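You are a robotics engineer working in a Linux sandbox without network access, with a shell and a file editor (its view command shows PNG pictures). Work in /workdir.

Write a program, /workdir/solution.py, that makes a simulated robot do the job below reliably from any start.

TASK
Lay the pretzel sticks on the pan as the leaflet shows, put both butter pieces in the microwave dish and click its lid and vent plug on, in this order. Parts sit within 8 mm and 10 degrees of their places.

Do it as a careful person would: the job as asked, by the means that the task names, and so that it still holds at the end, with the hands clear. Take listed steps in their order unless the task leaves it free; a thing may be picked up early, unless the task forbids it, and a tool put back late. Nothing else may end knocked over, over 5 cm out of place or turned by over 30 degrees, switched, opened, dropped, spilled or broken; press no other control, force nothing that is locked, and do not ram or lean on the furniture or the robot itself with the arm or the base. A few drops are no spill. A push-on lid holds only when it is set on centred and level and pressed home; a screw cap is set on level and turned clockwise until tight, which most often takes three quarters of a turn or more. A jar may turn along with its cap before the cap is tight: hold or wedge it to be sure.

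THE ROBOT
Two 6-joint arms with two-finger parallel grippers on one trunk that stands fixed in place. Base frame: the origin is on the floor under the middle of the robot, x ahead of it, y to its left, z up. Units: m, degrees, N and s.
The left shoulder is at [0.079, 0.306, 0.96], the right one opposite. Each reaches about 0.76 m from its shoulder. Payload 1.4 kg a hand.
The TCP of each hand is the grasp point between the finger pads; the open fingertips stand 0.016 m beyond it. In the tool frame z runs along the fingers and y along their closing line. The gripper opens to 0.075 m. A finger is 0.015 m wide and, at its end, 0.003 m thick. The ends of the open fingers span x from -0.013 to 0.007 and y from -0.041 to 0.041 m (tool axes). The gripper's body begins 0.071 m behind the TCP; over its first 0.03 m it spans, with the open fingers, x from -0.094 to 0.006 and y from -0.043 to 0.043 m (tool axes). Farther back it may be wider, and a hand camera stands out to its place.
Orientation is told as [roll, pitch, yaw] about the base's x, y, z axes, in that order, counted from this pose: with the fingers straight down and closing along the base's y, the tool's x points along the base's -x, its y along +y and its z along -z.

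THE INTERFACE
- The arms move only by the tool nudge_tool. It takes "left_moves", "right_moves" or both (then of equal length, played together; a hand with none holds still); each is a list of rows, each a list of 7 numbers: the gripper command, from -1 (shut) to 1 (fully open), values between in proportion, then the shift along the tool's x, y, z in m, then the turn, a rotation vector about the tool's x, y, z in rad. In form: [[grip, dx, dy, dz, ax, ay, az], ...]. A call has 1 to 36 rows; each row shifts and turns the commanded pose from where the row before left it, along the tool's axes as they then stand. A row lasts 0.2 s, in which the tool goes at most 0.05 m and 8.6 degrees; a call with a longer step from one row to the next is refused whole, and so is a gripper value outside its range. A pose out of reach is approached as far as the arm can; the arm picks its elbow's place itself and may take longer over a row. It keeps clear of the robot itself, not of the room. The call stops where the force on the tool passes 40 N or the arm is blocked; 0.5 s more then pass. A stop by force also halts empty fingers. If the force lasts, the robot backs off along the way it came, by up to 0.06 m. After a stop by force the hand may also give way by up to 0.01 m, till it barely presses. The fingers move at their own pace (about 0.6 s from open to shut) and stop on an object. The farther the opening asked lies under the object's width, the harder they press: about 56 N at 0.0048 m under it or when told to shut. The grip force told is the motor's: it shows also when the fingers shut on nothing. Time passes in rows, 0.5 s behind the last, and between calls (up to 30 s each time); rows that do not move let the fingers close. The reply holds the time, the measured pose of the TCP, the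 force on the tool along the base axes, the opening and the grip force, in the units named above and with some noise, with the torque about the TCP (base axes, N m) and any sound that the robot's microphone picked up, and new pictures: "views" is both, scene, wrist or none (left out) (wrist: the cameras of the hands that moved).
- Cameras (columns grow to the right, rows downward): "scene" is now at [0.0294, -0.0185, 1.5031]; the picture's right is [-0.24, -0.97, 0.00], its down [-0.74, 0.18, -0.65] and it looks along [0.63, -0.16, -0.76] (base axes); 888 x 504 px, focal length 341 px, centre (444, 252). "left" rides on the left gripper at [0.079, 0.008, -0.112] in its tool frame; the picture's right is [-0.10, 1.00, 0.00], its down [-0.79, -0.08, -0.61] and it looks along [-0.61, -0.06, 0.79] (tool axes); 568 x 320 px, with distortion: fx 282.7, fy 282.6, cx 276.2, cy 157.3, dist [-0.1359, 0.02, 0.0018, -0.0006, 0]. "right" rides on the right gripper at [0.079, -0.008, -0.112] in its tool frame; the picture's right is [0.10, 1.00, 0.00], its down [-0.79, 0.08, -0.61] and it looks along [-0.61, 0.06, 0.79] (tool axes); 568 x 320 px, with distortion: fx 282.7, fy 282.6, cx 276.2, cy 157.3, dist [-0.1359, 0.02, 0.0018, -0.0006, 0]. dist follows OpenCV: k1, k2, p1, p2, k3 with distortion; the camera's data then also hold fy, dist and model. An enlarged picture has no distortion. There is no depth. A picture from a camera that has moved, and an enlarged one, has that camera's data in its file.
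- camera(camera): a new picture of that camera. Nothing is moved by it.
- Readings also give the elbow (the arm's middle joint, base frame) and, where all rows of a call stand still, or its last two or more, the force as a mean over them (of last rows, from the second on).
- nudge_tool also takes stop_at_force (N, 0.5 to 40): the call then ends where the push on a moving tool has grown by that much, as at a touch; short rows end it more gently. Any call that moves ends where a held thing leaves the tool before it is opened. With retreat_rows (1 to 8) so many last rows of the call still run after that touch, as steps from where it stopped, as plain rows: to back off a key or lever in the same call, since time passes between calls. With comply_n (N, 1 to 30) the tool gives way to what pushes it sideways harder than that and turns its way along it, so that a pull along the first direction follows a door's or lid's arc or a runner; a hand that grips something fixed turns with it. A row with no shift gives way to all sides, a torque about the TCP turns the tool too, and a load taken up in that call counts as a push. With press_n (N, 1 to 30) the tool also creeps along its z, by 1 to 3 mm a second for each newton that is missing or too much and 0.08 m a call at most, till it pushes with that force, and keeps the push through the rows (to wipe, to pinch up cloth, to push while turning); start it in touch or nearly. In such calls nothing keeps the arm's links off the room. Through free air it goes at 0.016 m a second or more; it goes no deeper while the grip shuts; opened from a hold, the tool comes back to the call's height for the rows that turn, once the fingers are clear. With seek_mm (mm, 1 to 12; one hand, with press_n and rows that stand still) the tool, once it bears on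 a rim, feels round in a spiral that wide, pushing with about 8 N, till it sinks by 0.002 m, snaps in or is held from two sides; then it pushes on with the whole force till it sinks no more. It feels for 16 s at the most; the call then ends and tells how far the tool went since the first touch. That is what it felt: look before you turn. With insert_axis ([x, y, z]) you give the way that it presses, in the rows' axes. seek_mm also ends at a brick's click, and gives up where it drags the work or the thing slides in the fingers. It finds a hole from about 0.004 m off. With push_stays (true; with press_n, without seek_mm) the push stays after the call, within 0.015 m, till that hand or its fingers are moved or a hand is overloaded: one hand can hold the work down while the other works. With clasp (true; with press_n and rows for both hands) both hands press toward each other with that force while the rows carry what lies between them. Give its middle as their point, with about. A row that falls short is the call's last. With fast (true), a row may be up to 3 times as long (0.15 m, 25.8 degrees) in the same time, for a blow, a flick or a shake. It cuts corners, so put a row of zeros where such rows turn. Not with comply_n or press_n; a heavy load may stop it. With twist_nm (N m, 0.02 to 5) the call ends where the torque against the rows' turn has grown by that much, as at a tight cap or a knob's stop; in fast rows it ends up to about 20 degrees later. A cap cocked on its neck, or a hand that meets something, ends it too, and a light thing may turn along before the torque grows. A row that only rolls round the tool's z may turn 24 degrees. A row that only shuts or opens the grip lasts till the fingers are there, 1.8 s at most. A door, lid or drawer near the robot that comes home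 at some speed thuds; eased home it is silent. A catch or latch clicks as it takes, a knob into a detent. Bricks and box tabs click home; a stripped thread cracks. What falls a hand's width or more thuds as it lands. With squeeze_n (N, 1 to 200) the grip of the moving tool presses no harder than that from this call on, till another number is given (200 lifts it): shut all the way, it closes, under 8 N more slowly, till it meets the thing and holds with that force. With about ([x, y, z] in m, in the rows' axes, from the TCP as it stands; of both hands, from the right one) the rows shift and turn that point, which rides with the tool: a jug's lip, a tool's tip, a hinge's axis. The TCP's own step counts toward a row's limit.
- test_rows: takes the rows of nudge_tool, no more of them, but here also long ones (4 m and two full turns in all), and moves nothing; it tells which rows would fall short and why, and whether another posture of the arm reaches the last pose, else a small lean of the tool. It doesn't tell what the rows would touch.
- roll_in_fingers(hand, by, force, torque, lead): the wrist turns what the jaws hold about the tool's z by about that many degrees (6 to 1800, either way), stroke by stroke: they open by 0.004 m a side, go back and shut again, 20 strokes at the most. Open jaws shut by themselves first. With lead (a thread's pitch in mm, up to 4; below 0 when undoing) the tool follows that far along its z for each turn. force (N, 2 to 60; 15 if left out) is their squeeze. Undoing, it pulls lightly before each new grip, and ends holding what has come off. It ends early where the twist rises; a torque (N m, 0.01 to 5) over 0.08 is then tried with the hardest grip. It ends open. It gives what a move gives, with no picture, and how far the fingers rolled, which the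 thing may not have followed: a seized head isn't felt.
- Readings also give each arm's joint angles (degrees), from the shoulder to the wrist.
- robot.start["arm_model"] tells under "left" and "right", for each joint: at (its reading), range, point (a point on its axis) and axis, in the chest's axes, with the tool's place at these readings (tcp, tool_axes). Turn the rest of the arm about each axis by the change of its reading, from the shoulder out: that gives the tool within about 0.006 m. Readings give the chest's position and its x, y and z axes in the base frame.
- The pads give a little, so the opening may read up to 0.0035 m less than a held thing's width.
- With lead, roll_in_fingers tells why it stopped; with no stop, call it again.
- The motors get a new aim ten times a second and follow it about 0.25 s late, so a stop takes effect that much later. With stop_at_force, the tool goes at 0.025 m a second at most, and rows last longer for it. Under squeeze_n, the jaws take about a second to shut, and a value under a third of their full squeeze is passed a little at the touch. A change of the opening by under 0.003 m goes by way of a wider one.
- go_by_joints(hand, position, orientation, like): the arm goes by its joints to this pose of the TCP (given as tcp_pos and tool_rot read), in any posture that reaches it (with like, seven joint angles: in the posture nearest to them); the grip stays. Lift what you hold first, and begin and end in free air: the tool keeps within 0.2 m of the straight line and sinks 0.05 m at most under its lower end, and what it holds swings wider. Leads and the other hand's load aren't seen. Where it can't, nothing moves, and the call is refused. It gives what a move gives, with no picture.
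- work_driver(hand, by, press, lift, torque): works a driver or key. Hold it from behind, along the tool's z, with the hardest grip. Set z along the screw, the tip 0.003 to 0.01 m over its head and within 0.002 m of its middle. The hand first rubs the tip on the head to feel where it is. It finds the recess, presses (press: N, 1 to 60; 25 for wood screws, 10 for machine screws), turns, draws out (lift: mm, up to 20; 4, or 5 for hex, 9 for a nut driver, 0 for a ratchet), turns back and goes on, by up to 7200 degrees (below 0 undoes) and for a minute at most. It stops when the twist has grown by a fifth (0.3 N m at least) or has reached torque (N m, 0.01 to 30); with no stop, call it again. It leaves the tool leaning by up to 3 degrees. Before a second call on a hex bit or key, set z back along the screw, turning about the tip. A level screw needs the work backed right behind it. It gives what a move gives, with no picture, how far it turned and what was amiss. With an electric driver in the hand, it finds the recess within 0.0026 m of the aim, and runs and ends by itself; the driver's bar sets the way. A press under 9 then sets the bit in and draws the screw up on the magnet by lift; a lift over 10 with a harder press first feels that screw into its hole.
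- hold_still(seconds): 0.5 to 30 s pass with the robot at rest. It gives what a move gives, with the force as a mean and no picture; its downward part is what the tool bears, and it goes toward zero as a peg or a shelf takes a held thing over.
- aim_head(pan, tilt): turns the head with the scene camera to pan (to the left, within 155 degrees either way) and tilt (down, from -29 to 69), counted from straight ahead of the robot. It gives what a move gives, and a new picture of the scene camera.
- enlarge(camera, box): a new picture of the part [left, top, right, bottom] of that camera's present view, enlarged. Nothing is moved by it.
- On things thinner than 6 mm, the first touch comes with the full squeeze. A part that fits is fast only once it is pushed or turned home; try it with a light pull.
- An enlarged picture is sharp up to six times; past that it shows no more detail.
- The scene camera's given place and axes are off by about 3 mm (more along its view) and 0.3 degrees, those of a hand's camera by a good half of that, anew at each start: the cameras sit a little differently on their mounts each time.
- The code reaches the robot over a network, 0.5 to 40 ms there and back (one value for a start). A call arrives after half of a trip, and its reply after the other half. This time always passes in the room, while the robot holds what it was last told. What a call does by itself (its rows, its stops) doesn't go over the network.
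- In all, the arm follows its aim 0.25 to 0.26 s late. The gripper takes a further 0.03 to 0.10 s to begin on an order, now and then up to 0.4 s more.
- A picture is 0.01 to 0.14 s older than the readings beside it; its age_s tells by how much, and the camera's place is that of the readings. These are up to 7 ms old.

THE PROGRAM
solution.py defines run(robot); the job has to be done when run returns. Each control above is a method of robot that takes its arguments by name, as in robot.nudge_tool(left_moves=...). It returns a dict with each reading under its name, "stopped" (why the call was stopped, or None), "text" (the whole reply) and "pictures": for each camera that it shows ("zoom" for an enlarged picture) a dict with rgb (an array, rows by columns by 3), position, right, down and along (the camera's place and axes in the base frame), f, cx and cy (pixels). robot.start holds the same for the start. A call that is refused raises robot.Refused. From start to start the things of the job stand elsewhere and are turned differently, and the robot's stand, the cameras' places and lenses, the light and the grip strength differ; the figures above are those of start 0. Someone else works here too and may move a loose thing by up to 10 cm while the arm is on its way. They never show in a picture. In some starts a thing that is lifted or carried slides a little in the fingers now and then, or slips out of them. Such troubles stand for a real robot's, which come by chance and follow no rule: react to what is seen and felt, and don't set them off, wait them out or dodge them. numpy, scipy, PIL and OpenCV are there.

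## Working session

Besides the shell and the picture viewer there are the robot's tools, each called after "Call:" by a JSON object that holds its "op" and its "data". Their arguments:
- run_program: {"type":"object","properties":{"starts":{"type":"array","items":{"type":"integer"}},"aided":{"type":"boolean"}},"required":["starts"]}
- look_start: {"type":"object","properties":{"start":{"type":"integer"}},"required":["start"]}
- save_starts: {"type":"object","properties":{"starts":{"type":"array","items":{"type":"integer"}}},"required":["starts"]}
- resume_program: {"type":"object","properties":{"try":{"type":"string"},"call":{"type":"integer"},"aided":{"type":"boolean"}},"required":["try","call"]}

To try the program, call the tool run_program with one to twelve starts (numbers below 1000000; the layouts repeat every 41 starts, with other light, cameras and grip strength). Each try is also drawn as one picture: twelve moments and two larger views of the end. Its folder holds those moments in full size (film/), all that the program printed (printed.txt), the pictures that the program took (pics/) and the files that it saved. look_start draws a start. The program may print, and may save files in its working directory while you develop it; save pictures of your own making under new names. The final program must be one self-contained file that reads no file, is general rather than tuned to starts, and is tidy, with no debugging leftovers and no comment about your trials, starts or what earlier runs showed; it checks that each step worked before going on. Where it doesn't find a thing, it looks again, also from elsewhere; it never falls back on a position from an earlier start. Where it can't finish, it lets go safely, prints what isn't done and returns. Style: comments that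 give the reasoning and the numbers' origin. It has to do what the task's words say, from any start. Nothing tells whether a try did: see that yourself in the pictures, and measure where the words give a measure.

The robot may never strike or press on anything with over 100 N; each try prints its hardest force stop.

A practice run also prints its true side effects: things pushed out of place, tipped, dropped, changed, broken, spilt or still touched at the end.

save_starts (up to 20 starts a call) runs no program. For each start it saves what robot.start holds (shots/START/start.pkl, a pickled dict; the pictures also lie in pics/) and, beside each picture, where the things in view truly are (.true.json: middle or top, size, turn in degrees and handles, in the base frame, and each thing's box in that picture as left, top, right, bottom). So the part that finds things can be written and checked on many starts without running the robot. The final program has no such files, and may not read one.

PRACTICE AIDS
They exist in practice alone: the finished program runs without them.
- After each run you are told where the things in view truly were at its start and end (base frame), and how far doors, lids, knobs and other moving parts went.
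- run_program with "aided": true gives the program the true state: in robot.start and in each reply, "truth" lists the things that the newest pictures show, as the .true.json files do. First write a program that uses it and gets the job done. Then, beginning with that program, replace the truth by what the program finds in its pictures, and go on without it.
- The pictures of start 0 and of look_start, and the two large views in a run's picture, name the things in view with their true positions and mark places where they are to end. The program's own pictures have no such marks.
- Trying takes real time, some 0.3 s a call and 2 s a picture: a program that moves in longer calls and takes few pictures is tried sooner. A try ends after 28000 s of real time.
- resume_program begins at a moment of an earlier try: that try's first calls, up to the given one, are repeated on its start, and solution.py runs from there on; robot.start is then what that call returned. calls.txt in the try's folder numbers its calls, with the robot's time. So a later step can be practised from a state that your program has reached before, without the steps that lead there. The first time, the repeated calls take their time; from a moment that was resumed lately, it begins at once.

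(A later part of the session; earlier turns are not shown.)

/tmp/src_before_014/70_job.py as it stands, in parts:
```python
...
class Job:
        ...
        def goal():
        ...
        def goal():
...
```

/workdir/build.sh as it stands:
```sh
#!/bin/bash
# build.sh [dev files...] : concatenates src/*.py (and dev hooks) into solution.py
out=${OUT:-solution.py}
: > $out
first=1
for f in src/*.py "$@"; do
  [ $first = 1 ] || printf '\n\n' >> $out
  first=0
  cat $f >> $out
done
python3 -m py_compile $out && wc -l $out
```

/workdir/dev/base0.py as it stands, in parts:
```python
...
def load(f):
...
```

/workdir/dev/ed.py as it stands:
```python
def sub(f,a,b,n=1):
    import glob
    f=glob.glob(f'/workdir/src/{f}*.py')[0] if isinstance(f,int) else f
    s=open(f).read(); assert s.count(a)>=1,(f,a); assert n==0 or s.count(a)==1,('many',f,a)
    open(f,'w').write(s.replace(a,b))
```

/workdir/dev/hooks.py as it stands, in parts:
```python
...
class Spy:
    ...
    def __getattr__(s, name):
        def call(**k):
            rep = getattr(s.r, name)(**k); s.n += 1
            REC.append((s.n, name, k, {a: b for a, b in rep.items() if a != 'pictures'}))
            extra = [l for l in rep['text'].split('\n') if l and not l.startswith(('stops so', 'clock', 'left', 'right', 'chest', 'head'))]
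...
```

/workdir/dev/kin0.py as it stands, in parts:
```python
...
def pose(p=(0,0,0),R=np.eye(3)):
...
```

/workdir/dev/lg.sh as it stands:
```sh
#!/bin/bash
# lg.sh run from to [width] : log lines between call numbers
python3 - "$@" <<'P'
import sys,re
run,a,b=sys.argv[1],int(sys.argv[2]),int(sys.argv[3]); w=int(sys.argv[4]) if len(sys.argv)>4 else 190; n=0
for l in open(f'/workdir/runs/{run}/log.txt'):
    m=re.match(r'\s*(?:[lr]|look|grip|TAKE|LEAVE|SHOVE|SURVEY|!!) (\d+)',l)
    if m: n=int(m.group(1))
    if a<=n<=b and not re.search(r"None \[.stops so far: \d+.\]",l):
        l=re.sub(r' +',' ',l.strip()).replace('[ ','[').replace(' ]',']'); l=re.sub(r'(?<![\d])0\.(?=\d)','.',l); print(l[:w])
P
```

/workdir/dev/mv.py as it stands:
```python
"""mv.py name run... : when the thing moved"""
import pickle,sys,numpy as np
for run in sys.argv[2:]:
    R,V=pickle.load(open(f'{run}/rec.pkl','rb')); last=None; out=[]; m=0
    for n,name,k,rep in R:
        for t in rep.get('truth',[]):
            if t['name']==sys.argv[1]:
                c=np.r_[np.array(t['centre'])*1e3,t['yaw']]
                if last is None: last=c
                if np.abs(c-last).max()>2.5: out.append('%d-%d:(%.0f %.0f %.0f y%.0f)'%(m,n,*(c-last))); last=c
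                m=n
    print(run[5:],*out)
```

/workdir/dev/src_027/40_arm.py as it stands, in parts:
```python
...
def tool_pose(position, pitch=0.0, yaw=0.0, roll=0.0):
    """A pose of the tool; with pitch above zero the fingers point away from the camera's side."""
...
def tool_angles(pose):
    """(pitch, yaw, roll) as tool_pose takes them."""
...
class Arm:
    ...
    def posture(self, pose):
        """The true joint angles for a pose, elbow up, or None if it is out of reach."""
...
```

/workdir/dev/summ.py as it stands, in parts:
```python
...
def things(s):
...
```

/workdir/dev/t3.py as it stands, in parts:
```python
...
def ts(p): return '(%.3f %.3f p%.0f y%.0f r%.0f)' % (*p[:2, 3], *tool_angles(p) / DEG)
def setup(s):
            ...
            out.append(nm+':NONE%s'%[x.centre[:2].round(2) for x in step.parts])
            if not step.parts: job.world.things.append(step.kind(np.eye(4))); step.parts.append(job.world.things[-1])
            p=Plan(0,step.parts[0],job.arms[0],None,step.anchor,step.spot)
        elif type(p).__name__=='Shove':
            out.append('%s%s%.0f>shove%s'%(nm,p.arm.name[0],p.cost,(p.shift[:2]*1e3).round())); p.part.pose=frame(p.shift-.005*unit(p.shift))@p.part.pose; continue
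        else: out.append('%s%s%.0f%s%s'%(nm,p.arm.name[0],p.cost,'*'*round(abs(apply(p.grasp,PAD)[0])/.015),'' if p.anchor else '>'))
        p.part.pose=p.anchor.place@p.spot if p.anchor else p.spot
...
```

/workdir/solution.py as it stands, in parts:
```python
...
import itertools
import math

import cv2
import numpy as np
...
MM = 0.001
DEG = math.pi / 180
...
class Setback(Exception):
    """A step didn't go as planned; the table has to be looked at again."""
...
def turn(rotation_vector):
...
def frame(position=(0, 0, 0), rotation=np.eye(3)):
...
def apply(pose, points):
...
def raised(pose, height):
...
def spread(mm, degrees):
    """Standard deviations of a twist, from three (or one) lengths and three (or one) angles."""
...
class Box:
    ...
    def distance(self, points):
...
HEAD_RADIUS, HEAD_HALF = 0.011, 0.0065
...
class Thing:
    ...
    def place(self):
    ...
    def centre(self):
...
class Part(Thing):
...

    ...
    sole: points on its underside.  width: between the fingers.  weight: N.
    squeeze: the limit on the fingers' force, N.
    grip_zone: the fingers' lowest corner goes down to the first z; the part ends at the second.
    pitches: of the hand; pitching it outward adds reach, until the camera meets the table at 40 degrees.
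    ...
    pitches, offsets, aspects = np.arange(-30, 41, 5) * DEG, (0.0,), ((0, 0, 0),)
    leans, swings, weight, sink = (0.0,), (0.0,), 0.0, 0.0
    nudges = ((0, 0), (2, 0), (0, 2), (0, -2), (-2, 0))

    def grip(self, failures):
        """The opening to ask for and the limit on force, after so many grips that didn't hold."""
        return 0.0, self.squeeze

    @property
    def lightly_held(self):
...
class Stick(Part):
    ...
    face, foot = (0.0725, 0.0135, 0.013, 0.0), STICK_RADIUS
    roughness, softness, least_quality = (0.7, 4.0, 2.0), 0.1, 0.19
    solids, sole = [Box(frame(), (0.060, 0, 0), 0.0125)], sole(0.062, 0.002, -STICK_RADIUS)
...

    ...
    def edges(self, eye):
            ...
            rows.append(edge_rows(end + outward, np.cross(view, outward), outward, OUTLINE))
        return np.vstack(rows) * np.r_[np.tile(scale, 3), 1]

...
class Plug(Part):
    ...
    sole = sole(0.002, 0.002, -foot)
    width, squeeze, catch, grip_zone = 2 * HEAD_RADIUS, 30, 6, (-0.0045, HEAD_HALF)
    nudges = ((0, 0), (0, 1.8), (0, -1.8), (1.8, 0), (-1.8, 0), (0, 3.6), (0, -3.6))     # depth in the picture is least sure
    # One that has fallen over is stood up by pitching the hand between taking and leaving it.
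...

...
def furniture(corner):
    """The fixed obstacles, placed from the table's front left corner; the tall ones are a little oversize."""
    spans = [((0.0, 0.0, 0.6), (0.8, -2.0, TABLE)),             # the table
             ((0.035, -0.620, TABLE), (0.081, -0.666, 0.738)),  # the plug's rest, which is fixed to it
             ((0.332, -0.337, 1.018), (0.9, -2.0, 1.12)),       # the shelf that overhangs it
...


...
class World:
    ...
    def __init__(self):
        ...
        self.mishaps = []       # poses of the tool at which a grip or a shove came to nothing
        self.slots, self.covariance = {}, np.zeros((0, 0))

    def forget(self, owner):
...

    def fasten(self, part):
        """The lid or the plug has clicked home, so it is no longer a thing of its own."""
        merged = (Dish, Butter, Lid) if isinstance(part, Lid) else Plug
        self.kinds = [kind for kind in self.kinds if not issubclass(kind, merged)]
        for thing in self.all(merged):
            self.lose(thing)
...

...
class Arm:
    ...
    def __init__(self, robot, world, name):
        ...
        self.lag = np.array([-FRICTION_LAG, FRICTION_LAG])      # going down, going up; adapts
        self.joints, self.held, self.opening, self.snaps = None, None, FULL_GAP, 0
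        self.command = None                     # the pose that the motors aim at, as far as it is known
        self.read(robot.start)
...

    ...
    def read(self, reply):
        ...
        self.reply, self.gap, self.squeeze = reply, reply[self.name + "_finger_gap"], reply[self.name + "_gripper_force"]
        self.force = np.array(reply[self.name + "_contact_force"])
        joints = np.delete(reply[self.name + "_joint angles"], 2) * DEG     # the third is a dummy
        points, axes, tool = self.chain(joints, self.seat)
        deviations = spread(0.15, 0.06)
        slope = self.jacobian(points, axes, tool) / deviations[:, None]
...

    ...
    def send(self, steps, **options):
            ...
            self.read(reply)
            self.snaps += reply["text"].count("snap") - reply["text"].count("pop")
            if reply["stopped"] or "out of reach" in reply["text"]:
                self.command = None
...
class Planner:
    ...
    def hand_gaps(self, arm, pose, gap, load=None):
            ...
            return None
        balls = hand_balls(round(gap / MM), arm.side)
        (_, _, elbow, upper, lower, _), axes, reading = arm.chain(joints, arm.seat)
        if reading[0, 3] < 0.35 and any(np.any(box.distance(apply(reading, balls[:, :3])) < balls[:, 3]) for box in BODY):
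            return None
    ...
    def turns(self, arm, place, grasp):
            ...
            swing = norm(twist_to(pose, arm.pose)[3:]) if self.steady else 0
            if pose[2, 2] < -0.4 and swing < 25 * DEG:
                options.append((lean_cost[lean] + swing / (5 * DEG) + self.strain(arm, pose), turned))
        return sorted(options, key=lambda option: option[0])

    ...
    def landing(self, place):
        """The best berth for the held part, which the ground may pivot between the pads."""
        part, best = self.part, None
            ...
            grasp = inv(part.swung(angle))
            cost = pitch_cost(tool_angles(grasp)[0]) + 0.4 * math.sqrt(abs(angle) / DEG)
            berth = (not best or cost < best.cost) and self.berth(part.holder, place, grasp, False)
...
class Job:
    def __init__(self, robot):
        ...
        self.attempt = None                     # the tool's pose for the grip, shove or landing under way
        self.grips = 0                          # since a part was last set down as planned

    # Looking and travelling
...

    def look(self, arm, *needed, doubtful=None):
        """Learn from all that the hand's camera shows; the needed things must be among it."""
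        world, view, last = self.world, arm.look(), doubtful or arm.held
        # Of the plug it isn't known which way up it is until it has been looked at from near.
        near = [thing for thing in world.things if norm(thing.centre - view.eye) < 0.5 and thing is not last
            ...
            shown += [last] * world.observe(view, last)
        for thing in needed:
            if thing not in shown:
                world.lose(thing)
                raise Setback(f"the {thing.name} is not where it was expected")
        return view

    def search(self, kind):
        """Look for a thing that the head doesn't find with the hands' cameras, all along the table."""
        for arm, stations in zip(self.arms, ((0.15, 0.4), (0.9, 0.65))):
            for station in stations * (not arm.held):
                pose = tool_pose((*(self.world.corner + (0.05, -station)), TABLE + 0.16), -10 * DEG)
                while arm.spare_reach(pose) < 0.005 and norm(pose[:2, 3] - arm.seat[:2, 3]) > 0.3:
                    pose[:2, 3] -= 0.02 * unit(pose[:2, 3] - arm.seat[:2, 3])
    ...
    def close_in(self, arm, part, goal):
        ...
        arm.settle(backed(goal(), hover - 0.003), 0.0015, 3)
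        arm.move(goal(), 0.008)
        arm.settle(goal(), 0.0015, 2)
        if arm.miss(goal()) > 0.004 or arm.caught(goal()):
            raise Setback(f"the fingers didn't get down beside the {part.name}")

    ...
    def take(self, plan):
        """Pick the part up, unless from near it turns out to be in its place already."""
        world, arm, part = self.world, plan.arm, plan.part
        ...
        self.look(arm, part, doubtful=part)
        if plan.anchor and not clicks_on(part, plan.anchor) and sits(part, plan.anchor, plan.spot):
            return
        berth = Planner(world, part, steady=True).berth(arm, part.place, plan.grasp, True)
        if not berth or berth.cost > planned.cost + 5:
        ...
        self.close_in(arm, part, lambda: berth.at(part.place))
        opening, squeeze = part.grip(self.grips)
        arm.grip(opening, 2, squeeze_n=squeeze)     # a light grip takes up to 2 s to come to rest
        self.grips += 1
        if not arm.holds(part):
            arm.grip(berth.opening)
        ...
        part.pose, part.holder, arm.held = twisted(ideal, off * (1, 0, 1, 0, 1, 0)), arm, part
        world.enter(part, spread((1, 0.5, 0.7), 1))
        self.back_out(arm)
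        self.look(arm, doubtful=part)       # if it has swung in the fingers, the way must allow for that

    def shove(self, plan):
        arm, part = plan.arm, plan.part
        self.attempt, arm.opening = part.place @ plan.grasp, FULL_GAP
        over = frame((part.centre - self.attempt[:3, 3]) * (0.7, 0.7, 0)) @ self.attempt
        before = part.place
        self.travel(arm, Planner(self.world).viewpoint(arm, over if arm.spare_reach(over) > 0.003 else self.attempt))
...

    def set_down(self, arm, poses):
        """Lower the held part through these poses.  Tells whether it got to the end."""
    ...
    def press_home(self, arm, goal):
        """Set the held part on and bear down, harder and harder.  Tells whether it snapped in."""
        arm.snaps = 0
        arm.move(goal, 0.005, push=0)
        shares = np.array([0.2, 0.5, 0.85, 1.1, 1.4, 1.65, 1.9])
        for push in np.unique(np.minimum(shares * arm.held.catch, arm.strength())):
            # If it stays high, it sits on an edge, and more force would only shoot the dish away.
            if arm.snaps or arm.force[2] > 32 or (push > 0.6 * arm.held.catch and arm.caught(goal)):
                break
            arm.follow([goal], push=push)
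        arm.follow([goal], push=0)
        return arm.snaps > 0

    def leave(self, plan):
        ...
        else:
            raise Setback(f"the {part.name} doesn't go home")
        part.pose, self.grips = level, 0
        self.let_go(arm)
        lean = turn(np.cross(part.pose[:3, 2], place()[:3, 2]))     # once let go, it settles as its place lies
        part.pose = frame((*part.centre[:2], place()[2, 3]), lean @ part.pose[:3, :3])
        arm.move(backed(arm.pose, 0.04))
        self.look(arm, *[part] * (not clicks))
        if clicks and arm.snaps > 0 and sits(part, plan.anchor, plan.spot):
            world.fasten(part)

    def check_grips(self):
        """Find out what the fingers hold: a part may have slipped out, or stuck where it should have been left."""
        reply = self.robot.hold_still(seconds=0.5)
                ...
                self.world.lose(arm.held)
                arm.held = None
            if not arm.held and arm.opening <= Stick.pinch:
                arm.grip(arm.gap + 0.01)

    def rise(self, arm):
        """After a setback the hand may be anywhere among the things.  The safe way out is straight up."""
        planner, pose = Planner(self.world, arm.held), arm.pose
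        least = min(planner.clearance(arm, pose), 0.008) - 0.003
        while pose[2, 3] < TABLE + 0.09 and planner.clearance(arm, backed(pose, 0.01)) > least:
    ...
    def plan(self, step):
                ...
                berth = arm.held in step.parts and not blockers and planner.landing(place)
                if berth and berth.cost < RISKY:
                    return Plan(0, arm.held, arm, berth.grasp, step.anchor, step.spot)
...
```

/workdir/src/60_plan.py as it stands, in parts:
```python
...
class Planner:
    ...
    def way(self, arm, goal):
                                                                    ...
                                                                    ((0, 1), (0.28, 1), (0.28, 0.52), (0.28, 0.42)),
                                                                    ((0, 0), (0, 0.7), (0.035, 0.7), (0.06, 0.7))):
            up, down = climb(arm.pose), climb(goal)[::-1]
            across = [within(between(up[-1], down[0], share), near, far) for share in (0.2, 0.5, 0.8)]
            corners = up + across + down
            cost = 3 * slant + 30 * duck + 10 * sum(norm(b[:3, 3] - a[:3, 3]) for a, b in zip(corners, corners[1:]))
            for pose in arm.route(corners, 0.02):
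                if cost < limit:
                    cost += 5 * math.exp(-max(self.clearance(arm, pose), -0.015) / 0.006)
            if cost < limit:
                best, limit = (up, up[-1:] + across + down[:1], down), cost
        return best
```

```bash
cd /workdir; cp -r src dev/src_029; cat > /tmp/e.py <<'E'
exec(open('/workdir/dev/ed.py').read())
# sounds
sub(40,'''        self.joints, self.held, self.opening, self.snaps = None, None, FULL_GAP, 0
''','''        self.joints, self.held, self.opening = None, None, FULL_GAP
''')
sub(40,'''            self.snaps += reply["text"].count("snap") - reply["text"].count("pop")
''','')
sub(40,'''        self.force = np.array(reply[self.name + "_contact_force"])
''','''        self.force = np.array(reply[self.name + "_contact_force"])
        for sound in re.findall("snap|pop", reply.get("heard", "")):
            self.world.snapped = sound == "snap"
''')
sub(10,'import math\n','import math\nimport re\n')
sub(30,'''        self.slots, self.covariance = {}, np.zeros((0, 0))
''','''        self.snapped = False    # whether the lid or plug in work has been heard to click home, and not to pop out
        self.slots, self.covariance = {}, np.zeros((0, 0))
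''')
sub(30,'''        self.kinds = [kind for kind in self.kinds if not issubclass(kind, merged)]
''','''        self.kinds, self.snapped = [kind for kind in self.kinds if not issubclass(kind, merged)], False
''')
sub(30,'''    def fasten(self, part):''','''    def clicked(self):
        """The part that has been heard to click home, or None."""
        parts = self.all(Lid if Lid in self.kinds else Plug)
        return parts[0] if parts and self.snapped else None

    def fasten(self, part):''')
# shapes
sub(20,'''    def grip(self, failures):
        """The opening to ask for and the limit on force, after so many grips that didn't hold."""
        return 0.0, self.squeeze

''','')
sub(20,'''    def grip(self, failures):
        return self.pinch - min(failures, 2) * MM, self.squeeze + min(failures, 2) * 0.5

''','')
sub(20,"    squeeze: the limit on the fingers' force, N.\n","    pinch: the opening asked of the fingers.  squeeze: the limit on their force, N.\n")
sub(20,"    leans, swings, weight, sink = (0.0,), (0.0,), 0.0, 0.0\n","    leans, swings, pinch, weight, sink = (0.0,), (0.0,), 0.0, 0.0, 0.0\n")
sub(20,"(0.7, 4.0, 2.0), 0.1, 0.19","(0.7, 4.0, 2.0), 0.1, 0.21")
sub(20,'''        return np.vstack(rows) * np.r_[np.tile(scale, 3), 1]''','''        return np.vstack(rows) * np.r_[scale, scale, np.ones(4)]''')
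sub(20,'''    width, squeeze, catch, grip_zone = 2 * HEAD_RADIUS, 30, 6, (-0.0045, HEAD_HALF)
''','''    # Fingertips that reached down to the head's underside would land on the knob before it is home.
    width, squeeze, catch, grip_zone = 2 * HEAD_RADIUS, 30, 6, (-0.002, HEAD_HALF)
''')
sub(20,"# the plug's rest, which is fixed to it","# the plug's rest, which always stands here")
sub(20,'''"""The fixed obstacles, placed''','''"""The obstacles that are no part of the job, placed''')
# planner
sub(60,'''        balls = hand_balls(round(gap / MM), arm.side)
''','''        balls, widest = (hand_balls(round(opening / MM), arm.side) for opening in (gap, FULL_GAP))
''')
sub(60,'''np.any(box.distance(apply(reading, balls[:, :3])) < balls[:, 3])''','''np.any(box.distance(apply(reading, widest[:, :3])) < widest[:, 3])''')
sub(60,'''            if pose[2, 2] < -0.4 and swing < 25 * DEG:
                options.append((lean_cost[lean] + swing / (5 * DEG) + self.strain(arm, pose), turned))
''','''            # With one finger higher than the other, a lying plug is rolled over instead of gripped.
            skew = (pose[2, 1] / (8 * DEG)) ** 2 * isinstance(self.part, Plug)
            if pose[2, 2] < -0.4 and swing < 25 * DEG:
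                options.append((lean_cost[lean] + skew + swing / (5 * DEG) + self.strain(arm, pose), turned))
''')
sub(60,'''        """The best berth for the held part, which the ground may pivot between the pads."""''',
'''        """The best berth for the held part.  The ground may pivot it between the pads, at the risk of a dent."""''')
sub(60,"0.4 * math.sqrt(abs(angle) / DEG)","math.sqrt(abs(angle) / DEG)")
# job
sub(70,'''        self.grips = 0                          # since a part was last set down as planned
''','''        self.refusals = 0                       # how often the held part didn't go home since it was gripped
''')
sub(70,'''    def look(self, arm, *needed, doubtful=None):
        """Learn from all that the hand's camera shows; the needed things must be among it."""
        world, view, last = self.world, arm.look(), doubtful or arm.held
''','''    def study(self, view, needed, doubtful):
        """Learn from all that a hand's view shows.  Gives those of the needed things that it doesn't show."""
        world, last = self.world, doubtful or view.camera.held
''')
sub(70,'''        for thing in needed:
            if thing not in shown:
                world.lose(thing)
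                raise Setback(f"the {thing.name} is not where it was expected")
        return view
''','''        return [thing for thing in needed if thing not in shown]

    def look(self, arm, *needed, doubtful=None):
        """Take a picture with the hand's camera and learn from it; it must show the needed things."""
        for _ in range(2):
            view = arm.look()
            missing = self.study(view, needed, doubtful)
            if not missing:
                return view
            arm.read(self.robot.hold_still(seconds=1))      # the hand may still have been swinging
        self.world.lose(missing[0])
        raise Setback(f"the {missing[0].name} is not where it was expected")
''')
sub(70,'''        for arm, stations in zip(self.arms, ((0.15, 0.4), (0.9, 0.65))):
            for station in stations * (not arm.held):
''','''        for arm, stations in zip(self.arms, ((0.15, 0.4), (0.9, 0.65))):
            self.wind_up()
            for station in stations:
''')
sub(70,'''        arm.move(goal(), 0.008)
        arm.settle(goal(), 0.0015, 2)
        if arm.miss(goal()) > 0.004 or arm.caught(goal()):
''','''        # Should a fingertip land on dough, the soft arm builds up 0.5 N for each mm still to go; so stop and feel.
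        for stage in [backed(goal(), 0.009)] * isinstance(part, Stick) + [goal()]:
            arm.move(stage, 0.008)
            if arm.caught(stage):
                break
        else:
            arm.settle(goal(), 0.0015, 2)
        if arm.miss(goal()) > 0.004 or arm.caught(goal()):
''')
sub(70,'''        """Pick the part up, unless from near it turns out to be in its place already."""''',
'''        """Pick the part up, unless it is in its place already or only has to be pressed home there."""''')
sub(70,'''        if plan.anchor and not clicks_on(part, plan.anchor) and sits(part, plan.anchor, plan.spot):
            return
''','''        seated = plan.anchor and sits(part, plan.anchor, plan.spot)
        if seated and not clicks_on(part, plan.anchor):
            return
''')
sub(70,'''        opening, squeeze = part.grip(self.grips)
        arm.grip(opening, 2, squeeze_n=squeeze)     # a light grip takes up to 2 s to come to rest
        self.grips += 1
''','''        arm.grip(part.pinch, 2, squeeze_n=part.squeeze)     # a light grip takes up to 2 s to come to rest
        self.refusals = 0
''')
sub(70,'''        world.enter(part, spread((1, 0.5, 0.7), 1))
        self.back_out(arm)
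        self.look(arm, doubtful=part)       # if it has swung in the fingers, the way must allow for that
''','''        world.enter(part, spread((1, 0.5, 0.7), 1))
        if seated:
            self.press_home(arm, raised(arm.pose, (plan.anchor.place @ plan.spot)[2, 3] - part.centre[2]))
        if seated and world.snapped:
            self.release(arm, part.place)
        else:
            self.back_out(arm)
            self.look(arm, doubtful=part)   # if it has swung in the fingers, the way must allow for that
''')
sub(70,'''    def set_down(self, arm, poses):''','''    def release(self, arm, place):
        """Let go of the held part, which settles as its place lies; draw back and look at it."""
        part = arm.held
        self.let_go(arm)
        lean = turn(np.cross(part.pose[:3, 2], place[:3, 2]))
        part.pose = frame((*part.centre[:2], place[2, 3]), lean @ part.pose[:3, :3])
        arm.move(backed(arm.pose, 0.04))
        self.look(arm, *[part] * (part is not self.world.clicked()))

    def set_down(self, arm, poses):''')
sub(70,'''        """Set the held part on and bear down, harder and harder.  Tells whether it snapped in."""
        arm.snaps = 0
        arm.move(goal, 0.005, push=0)
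        shares = np.array([0.2, 0.5, 0.85, 1.1, 1.4, 1.65, 1.9])
        for push in np.unique(np.minimum(shares * arm.held.catch, arm.strength())):
            # If it stays high, it sits on an edge, and more force would only shoot the dish away.
            if arm.snaps or arm.force[2] > 32 or (push > 0.6 * arm.held.catch and arm.caught(goal)):
                break
            arm.follow([goal], push=push)
        arm.follow([goal], push=0)
        return arm.snaps > 0
''','''        """Set the held part on and bear down, harder and harder, until it snaps in.  Tells whether it got down."""
        shares = np.array([0, 0.2, 0.5, 0.85, 1.1, 1.4, 1.65, 1.9])
        for push in np.unique(np.minimum(shares * arm.held.catch, arm.strength())):
            # If it stays high, it sits on an edge, and more force would only shoot the dish away.
            if self.world.snapped or arm.force[2] > 32 or (push > 0.6 * arm.held.catch and arm.caught(goal)):
                break
            arm.follow([goal] if push else arm.route([arm.pose, goal], 0.005), push=push)
        # The least tug would pop the plug out again, so its light push stays until the fingers are open.
        if not (self.world.snapped and isinstance(arm.held, Plug)):
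            arm.follow([goal], push=0)
        return self.world.snapped or not arm.caught(goal)
''')
sub(70,'''        else:
            raise Setback(f"the {part.name} doesn't go home")
        part.pose, self.grips = level, 0
        self.let_go(arm)
        lean = turn(np.cross(part.pose[:3, 2], place()[:3, 2]))     # once let go, it settles as its place lies
        part.pose = frame((*part.centre[:2], place()[2, 3]), lean @ part.pose[:3, :3])
        arm.move(backed(arm.pose, 0.04))
        self.look(arm, *[part] * (not clicks))
        if clicks and arm.snaps > 0 and sits(part, plan.anchor, plan.spot):
            world.fasten(part)
''','''        else:
            self.refusals += 1
            raise Setback(f"the {part.name} doesn't go home")
        part.pose = level
        self.release(arm, place())
        if clicks and not world.snapped:
            raise Setback(f"the {part.name} is on but hasn't clicked")
''')
sub(70,'''        """Find out what the fingers hold: a part may have slipped out, or stuck where it should have been left."""''',
'''        """Find out what the fingers hold: a part may have slipped out, or have clicked home and must be left."""''')
sub(70,'''                arm.held = None
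            if not arm.held and arm.opening <= Stick.pinch:
                arm.grip(arm.gap + 0.01)
''','''                arm.held = None
            if arm.held and arm.held is self.world.clicked():
                self.release(arm, arm.held.place)
            if not arm.held and arm.opening <= Stick.pinch:
                arm.grip(arm.gap + 0.01)
        if self.world.clicked():
            self.world.fasten(self.world.clicked())
''')
sub(70,'''                if berth and berth.cost < RISKY:''','''                if berth and berth.cost < RISKY and self.refusals < 2:''')
sub(70,'''        if not step.parts:
            self.search(step.kind)
            return True
''','''        if not step.parts:
            self.search(step.kind)
        if not step.parts or self.world.clicked():
            return True
''')
sub('dev/hooks.py',"            rep = getattr(s.r, name)(**k); s.n += 1\n","            if s.n > 640 or time.time() - T0 > 3300: raise KeyError('dev abort')\n            rep = getattr(s.r, name)(**k); s.n += 1\n")
E
python /tmp/e.py && ./build.sh dev/hooks.py && python -c "import ast;ast.parse(open('solution.py').read())"; (python dev/t3.py 8 25 > /tmp/o1 &) ; python dev/t3.py 3 4 32; sleep 20; cat /tmp/o1
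```

```text
2392 solution.py
3 Sr7 Sl10 Sl8 Sl8 Rr9 Rl8 Rl8 Wr1 Hr1 Lr0 Pr0 23s
4 Sr8 Sl8 Sl8 Sl8 Rl9 Rl8 Rl8 Wr1 Hr3 Lr0 Pr0 21s
32 Sr10 Sl9 Sl8 Sl8 Rl10 Rl8 Rl8 Wr1 Hr1 Lr0 Pr0 12s
8 Sr8 Sl14 Sl9 Sl9 Rr8 Rl10 Rl8 Wr1 Hr1 Lr0 Pr0 25s
```

```bash
cd /workdir; cat /tmp/o1; grep -n "snaps\|self.grips" src/*.py; diff -rq src dev/src_029
```

```text
8 Sr8 Sl14 Sl9 Sl9 Rr8 Rl10 Rl8 Wr1 Hr1 Lr0 Pr0 25s
25 Sr8 Sl8 Sl8 Sl8 Rl9 Rl8 Rl12>shove[-35.   0.] Rl8 Wr1 Hr3 Lr0 Pr5 116s
src/70_job.py:216:        """Set the held part on and bear down, harder and harder, until it snaps in.  Tells whether it got down."""
Files src/10_geometry.py and dev/src_029/10_geometry.py differ
Files src/20_shapes.py and dev/src_029/20_shapes.py differ
Files src/30_estimate.py and dev/src_029/30_estimate.py differ
Files src/40_arm.py and dev/src_029/40_arm.py differ
Files src/60_plan.py and dev/src_029/60_plan.py differ
Files src/70_job.py and dev/src_029/70_job.py differ
```

```bash
cd /workdir; python dev/mv.py "microwave dish" runs/029_start112 | cut -c1-600; dev/lg.sh 029_start112 363 377 170; python - <<'E'
import pickle
R,V=pickle.load(open('/workdir/runs/029_start112/rec.pkl','rb'))
for n in (373,374,375): print(n,R[n-1][1],len(R[n-1][2].get('right_moves',[])),[(t['name'],t['centre']) for t in R[n-1][3]['truth'] if 'micro' in t['name']])
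E
```

```text
029_start112 374-375:(-113 -25 0 y-5) 421-422:(-9 -1 15 y0) 423-424:(-35 3 24 y0) 426-427:(105 29 -30 y5) 429-430:(-219 233 35 y1) 432-433:(117 91 -30 y-1) 441-442:(1 0 6 y0) 442-443:(103 -323 -3 y0) 445-446:(-218 231 28 y0) 448-449:(117 93 -31 y0) 457-458:(-1 -1 7 y0) 458-459:(103 -324 -4 y0) 461-462:(-218 231 27 y0) 464-465:(114 94 -30 y0) 473-474:(0 0 5 y0) 474-475:(107 -323 -3 y0) 477-478:(-223 228 27 y1) 480-481:(116 93 -30 y-1) 489-490:(2 1 8 y0) 490-491:(99 -324 -9 y0) 493-494:(-215 232 31 y0) 496-497:(113 91 -29 y0) 499-500:(-5 -2 -14 y-1) 501-502:(15 5 0 y1) 515-516:(3 1 0 y0) 537-538
look 363 d [0. 0. 0. 0. 0. 0.] | xLid 99/.12/4.5, xDish 38/.22/1.0, xSS 22/.18/.8
r 365 n5 (.698 -.307 .818 p42 y21 r-1) miss [-4.8 -.1 -15.8 .1 1.7 -0.] F [7.6 -.1 -1.8] gap 49.7
r 366 n19 (.200 -.500 .980 p10 y-25 r0) miss [-2.6 5.3 -.4 .3 .4 .3] F [0. 1.7 -2.6] gap 49.7
SURVEY 368 15 lid (.704 -.305 .735 y95 t0) s.42
TAKE 368 lid (.704 -.305 .735 y95 t0) right cost 5.4 grasp (-.000 -.007 .018 p40 y90 r0) to dish (.000 .000 .049 y0 t0) t=1617
r 369 n19 (.657 -.309 .799 p40 y5 r-0) miss [1.4 -4.8 3.4 -.3 -.3 -.2] F [-5.6 .5 1.6] gap 74.6
look 370 d [.2 .1 .8 .1 -.2 -0.] | Dish 63/.97/.4, SS 28/.73/1.3, Lid 96/.72/1.7
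r 371 n4 (.699 -.306 .779 p40 y6 r-0) miss [2.8 -.2 6.6 -.1 -.6 0.] F [4.9 -.7 .7] gap 50.7
SETBACK the lid is not where it was expected
look 372 d [0. 0. 0. 0. 0. 0.] | xLid 113/.04/6.2, xDish 46/.48/2.8, xSS 20/.09/1.0
r 374 n3 (.700 -.305 .802 p40 y6 r-0) miss [-2.4 .1 -15.4 .1 .9 0.] F [6.8 -.8 -2.8] gap 50.7
!! 375 None ['heard: thud, thud']
r 375 n20 (.200 -.500 .980 p10 y-25 r0) miss [-3.7 4.3 -3.2 .7 .6 .1] F [-.4 1.6 -2.4] gap 50.7
SURVEY 377 15 dish (.481 -.331 .725 y-95 t0) s.45; lid (.704 -.305 .735 y96 t0) s.28
TAKE 377 lid (.704 -.305 .735 y96 t0) right cost 4.6 grasp (-.002 -.007 .018 p43 y75 r0) to dish (.000 .000 .049 y0 t0) t=1668
373 hold_still 0 [('microwave dish', [0.588, -0.305, 0.748]), ('microwave dish lid', [0.7, -0.306, 0.737])]
374 nudge_tool 4 [('microwave dish', [0.588, -0.305, 0.748]), ('microwave dish lid', [0.7, -0.306, 0.737])]
375 nudge_tool 21 [('microwave dish', [0.477, -0.33, 0.748]), ('microwave dish lid', [0.7, -0.306, 0.737])]
```

```bash
cd /workdir; cat > dev/rows.py <<'E'
"""commanded path of a call, back-computed from the end reading: rows.py run n"""
__name__='x'
exec(open('/workdir/dev/t3.py').read())
R,V=pickle.load(open(f'runs/{sys.argv[1]}/rec.pkl','rb')); job=setup(0)
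for n in map(int,sys.argv[2:]):
    _,_,k,rep=R[n-1]; a='left' if 'left_moves' in k else 'right'; arm=job.arms[a=='right']
    roll,pitch,yaw=np.array(rep[a+'_tool_rot'])*DEG; p=tool_pose(rep[a+'_tcp_pos'],-pitch,yaw,roll); P=[p]
    for r in k[a+'_moves'][::-1]: p=p@inv(frame(r[1:4],turn(r[4:]))); P.insert(0,p)
    for p in P[:12]:
        j=arm.posture(p); print(p[:3,3].round(3),(tool_angles(p)/DEG).round(),None if j is None else (j/DEG).round(1))
E
python dev/rows.py 029_start112 375; ls runs/029_start112/film | head -3
```

```text
[ 0.695 -0.3    0.779] [36.  4.  4.] [-1.5 78.6 28.3 37.5 83.1 -4.6]
[ 0.692 -0.301  0.766] [35.  4.  4.] [-1.6 79.7 28.6 36.8 83.  -4.6]
[ 0.681 -0.309  0.769] [35.  3.  4.] [-2.3 73.5 40.1 32.1 83.4 -4. ]
[ 0.663 -0.315  0.776] [34.  2.  4.] [-2.9 67.2 50.6 28.8 83.8 -3.7]
[ 0.641 -0.324  0.785] [32.  0.  4.] [-3.7 60.9 60.6 26.5 84.2 -3.4]
[ 0.614 -0.333  0.796] [31. -1.  4.] [-4.8 54.4 70.  25.2 84.7 -3. ]
[ 0.584 -0.344  0.809] [29. -3.  3.] [-6.2 47.8 78.6 24.8 85.1 -2.8]
[ 0.547 -0.356  0.821] [26. -5.  3.] [-7.9 41.3 86.5 26.4 85.4 -2.6]
[ 0.512 -0.369  0.835] [24. -7.  3.] [-10.   34.8  93.5  28.   85.6  -3.1]
[ 0.475 -0.382  0.85 ] [22. -8.  3.] [-12.5  28.3  99.5  30.5  85.6  -3.9]
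[ 0.439 -0.395  0.866] [ 20. -11.   3.] [-15.6  22.1 104.6  33.9  85.2  -4.7]
[ 0.402 -0.408  0.881] [ 18. -13.   3.] [-19.1  16.2 108.5  38.1  85.   -5.9]
00_0s.png
01_60s.png
02_134s.png
```

```bash
cd /workdir; cat > /tmp/e.py <<'E'
exec(open('/workdir/dev/ed.py').read())
sub(60,'''            across = [within(between(up[-1], down[0], share), near, far) for share in (0.2, 0.5, 0.8)]
            corners = up + across + down
''','''            across = [up[-1], *(within(between(up[-1], down[0], share), near, far) for share in (0.2, 0.5, 0.8)), down[0]]
            corners = up + across + down
''')
sub(60,'''            for pose in arm.route(corners, 0.02):
                if cost < limit:
                    cost += 5 * math.exp(-max(self.clearance(arm, pose), -0.015) / 0.006)
            if cost < limit:
                best, limit = (up, up[-1:] + across + down[:1], down), cost
''','''            # The faster it goes, the more it strays, by up to 20 mm across with an empty hand.
            for leg, stray in ((up, 0.006), (across, 0.008 if arm.held else 0.013), (down, 0.006)):
                for pose in arm.route(leg, 0.02):
                    if cost < limit:
                        cost += 5 * math.exp(-max(self.clearance(arm, pose), -0.015) / stray)
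            if cost < limit:
                best, limit = (up, across, down), cost
''')
E
python /tmp/e.py; cat > /tmp/a.py <<'E'
__name__='x'
exec(open('/workdir/dev/t3.py').read())
for s in (30,14,0):
    job=setup(s); w=job.world
    for k in (Lid,HalfButter,SaltedStick):
        part=w.one(k); p=Planner(w,part).direct(job.arms,part.place,w.one(Pan if k is SaltedStick else Dish),k.spots[0])
        P=Planner(w,p.part); b=P.berth(p.arm,p.part.place,p.grasp,True); g=b.at(p.part.place); arm=p.arm
        for a,b in ((backed(g,.034),arm.park),(arm.park,Planner(w).viewpoint(arm,g))):
            arm.pose=a; t0=time.time(); P=Planner(w); W=P.way(arm,b); t0=time.time()-t0
            print(s,k.name,ts(g),'ends',W[1][0][:3,3].round(3),W[1][-1][:3,3].round(3),'clear',[round(1e3*min(P.clearance(arm,q) for q in arm.route(l,.02))) for l in W],'%.1fs'%t0)
E
python /tmp/a.py
```

```text
30 lid (0.693 -0.307 p40 y5 r0) ends [ 0.693 -0.307  0.825] [ 0.2  -0.5   0.98] clear [36, 40, 287] 0.6s
30 lid (0.693 -0.307 p40 y5 r0) ends [ 0.2  -0.5   0.98] [ 0.653 -0.31   0.865] clear [287, 72, 30] 1.2s
30 half butter stick (0.511 -0.283 p20 y69 r0) ends [ 0.511 -0.283  0.865] [ 0.2  -0.5   0.98] clear [17, 79, 287] 0.5s
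30 half butter stick (0.511 -0.283 p20 y69 r0) ends [ 0.2  -0.5   0.98] [ 0.497 -0.32   0.865] clear [287, 79, 26] 0.9s
30 salted stick (0.559 0.472 p35 y2 r0) ends [0.559 0.472 0.865] [0.2  0.5  0.98] clear [24, 87, 308] 0.5s
30 salted stick (0.559 0.472 p35 y2 r0) ends [0.2  0.5  0.98] [0.519 0.47  0.865] clear [308, 86, 25] 0.7s
14 lid (0.541 -0.305 p15 y-0 r0) ends [ 0.452 -0.304  0.865] [ 0.2  -0.5   0.98] clear [-1, 45, 208] 0.7s
14 lid (0.541 -0.305 p15 y-0 r0) ends [ 0.2  -0.5   0.98] [ 0.41  -0.304  0.925] clear [208, 83, 5] 2.2s
14 half butter stick (0.659 -0.051 p40 y39 r-4) ends [ 0.658 -0.049  0.788] [ 0.2  -0.5   0.98] clear [-11, -21, 208] 0.9s
14 half butter stick (0.659 -0.051 p40 y39 r-4) ends [ 0.2  -0.5   0.98] [ 0.534 -0.112  0.825] clear [208, 39, 6] 4.0s
14 salted stick (0.456 0.489 p10 y0 r0) ends [0.456 0.489 0.865] [0.2  0.5  0.98] clear [24, 88, 238] 0.4s
14 salted stick (0.456 0.489 p10 y0 r0) ends [0.2  0.5  0.98] [0.416 0.489 0.865] clear [238, 85, 26] 0.5s
0 lid (0.590 -0.405 p20 y0 r0) ends [ 0.53  -0.393  0.825] [ 0.2  -0.5   0.98] clear [-1, 35, 245] 0.6s
0 lid (0.590 -0.405 p20 y0 r0) ends [ 0.2  -0.5   0.98] [ 0.505 -0.395  0.865] clear [245, 56, 16] 1.6s
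0 half butter stick (0.390 -0.336 p10 y82 r0) ends [ 0.39  -0.336  0.865] [ 0.2  -0.5   0.98] clear [33, 85, 245] 0.6s
0 half butter stick (0.390 -0.336 p10 y82 r0) ends [ 0.2  -0.5   0.98] [ 0.385 -0.376  0.865] clear [245, 85, 27] 1.0s
0 salted stick (0.460 0.411 p20 y12 r0) ends [0.46  0.411 0.865] [0.2  0.5  0.98] clear [28, 89, 260] 0.3s
0 salted stick (0.460 0.411 p20 y12 r0) ends [0.2  0.5  0.98] [0.421 0.403 0.865] clear [260, 92, 41] 0.4s
```

```bash
cd /workdir; cat > /tmp/e.py <<'E'
exec(open('/workdir/dev/ed.py').read())
sub(60,"((0, 0), (0, 0.7), (0.035, 0.7), (0.06, 0.7))):","((0, 0), (0, 0.7), (0.035, 0.7), (0.06, 0.7), (0.1, 0.7))):")
E
python /tmp/e.py; ./build.sh dev/hooks.py; python - <<'E'
import glob,re,collections
D=collections.defaultdict(list)
for f in sorted(glob.glob('runs/0*/log.txt')):
    t=open(f).read()
    if 'butter stick (' in t and re.search(r'TAKE \d+ whole',t):
        r,s=re.search(r'(\d+)_start(\d+)',f).groups(); D[int(s)%41].append(int(r))
print(sorted(D.items())); print([k for k in range(41) if k not in D])
E
```

```text
2394 solution.py
[(1, [29]), (2, [29]), (3, [11, 12, 20, 27]), (4, [11, 12, 15, 20]), (5, [27, 29]), (6, [11, 12, 27]), (7, [27, 29]), (8, [20, 29]), (9, [23, 24, 27]), (10, [23, 24, 25, 29]), (11, [23]), (12, [27]), (13, [23, 24, 25]), (14, [13, 20, 27, 29]), (15, [29]), (17, [27]), (18, [23, 24, 25]), (19, [29]), (22, [29]), (25, [15, 20, 27, 29]), (28, [20]), (30, [13, 15, 20, 27, 29]), (32, [20, 27])]
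[0, 16, 20, 21, 23, 24, 26, 27, 29, 31, 33, 34, 35, 36, 37, 38, 39, 40]
```

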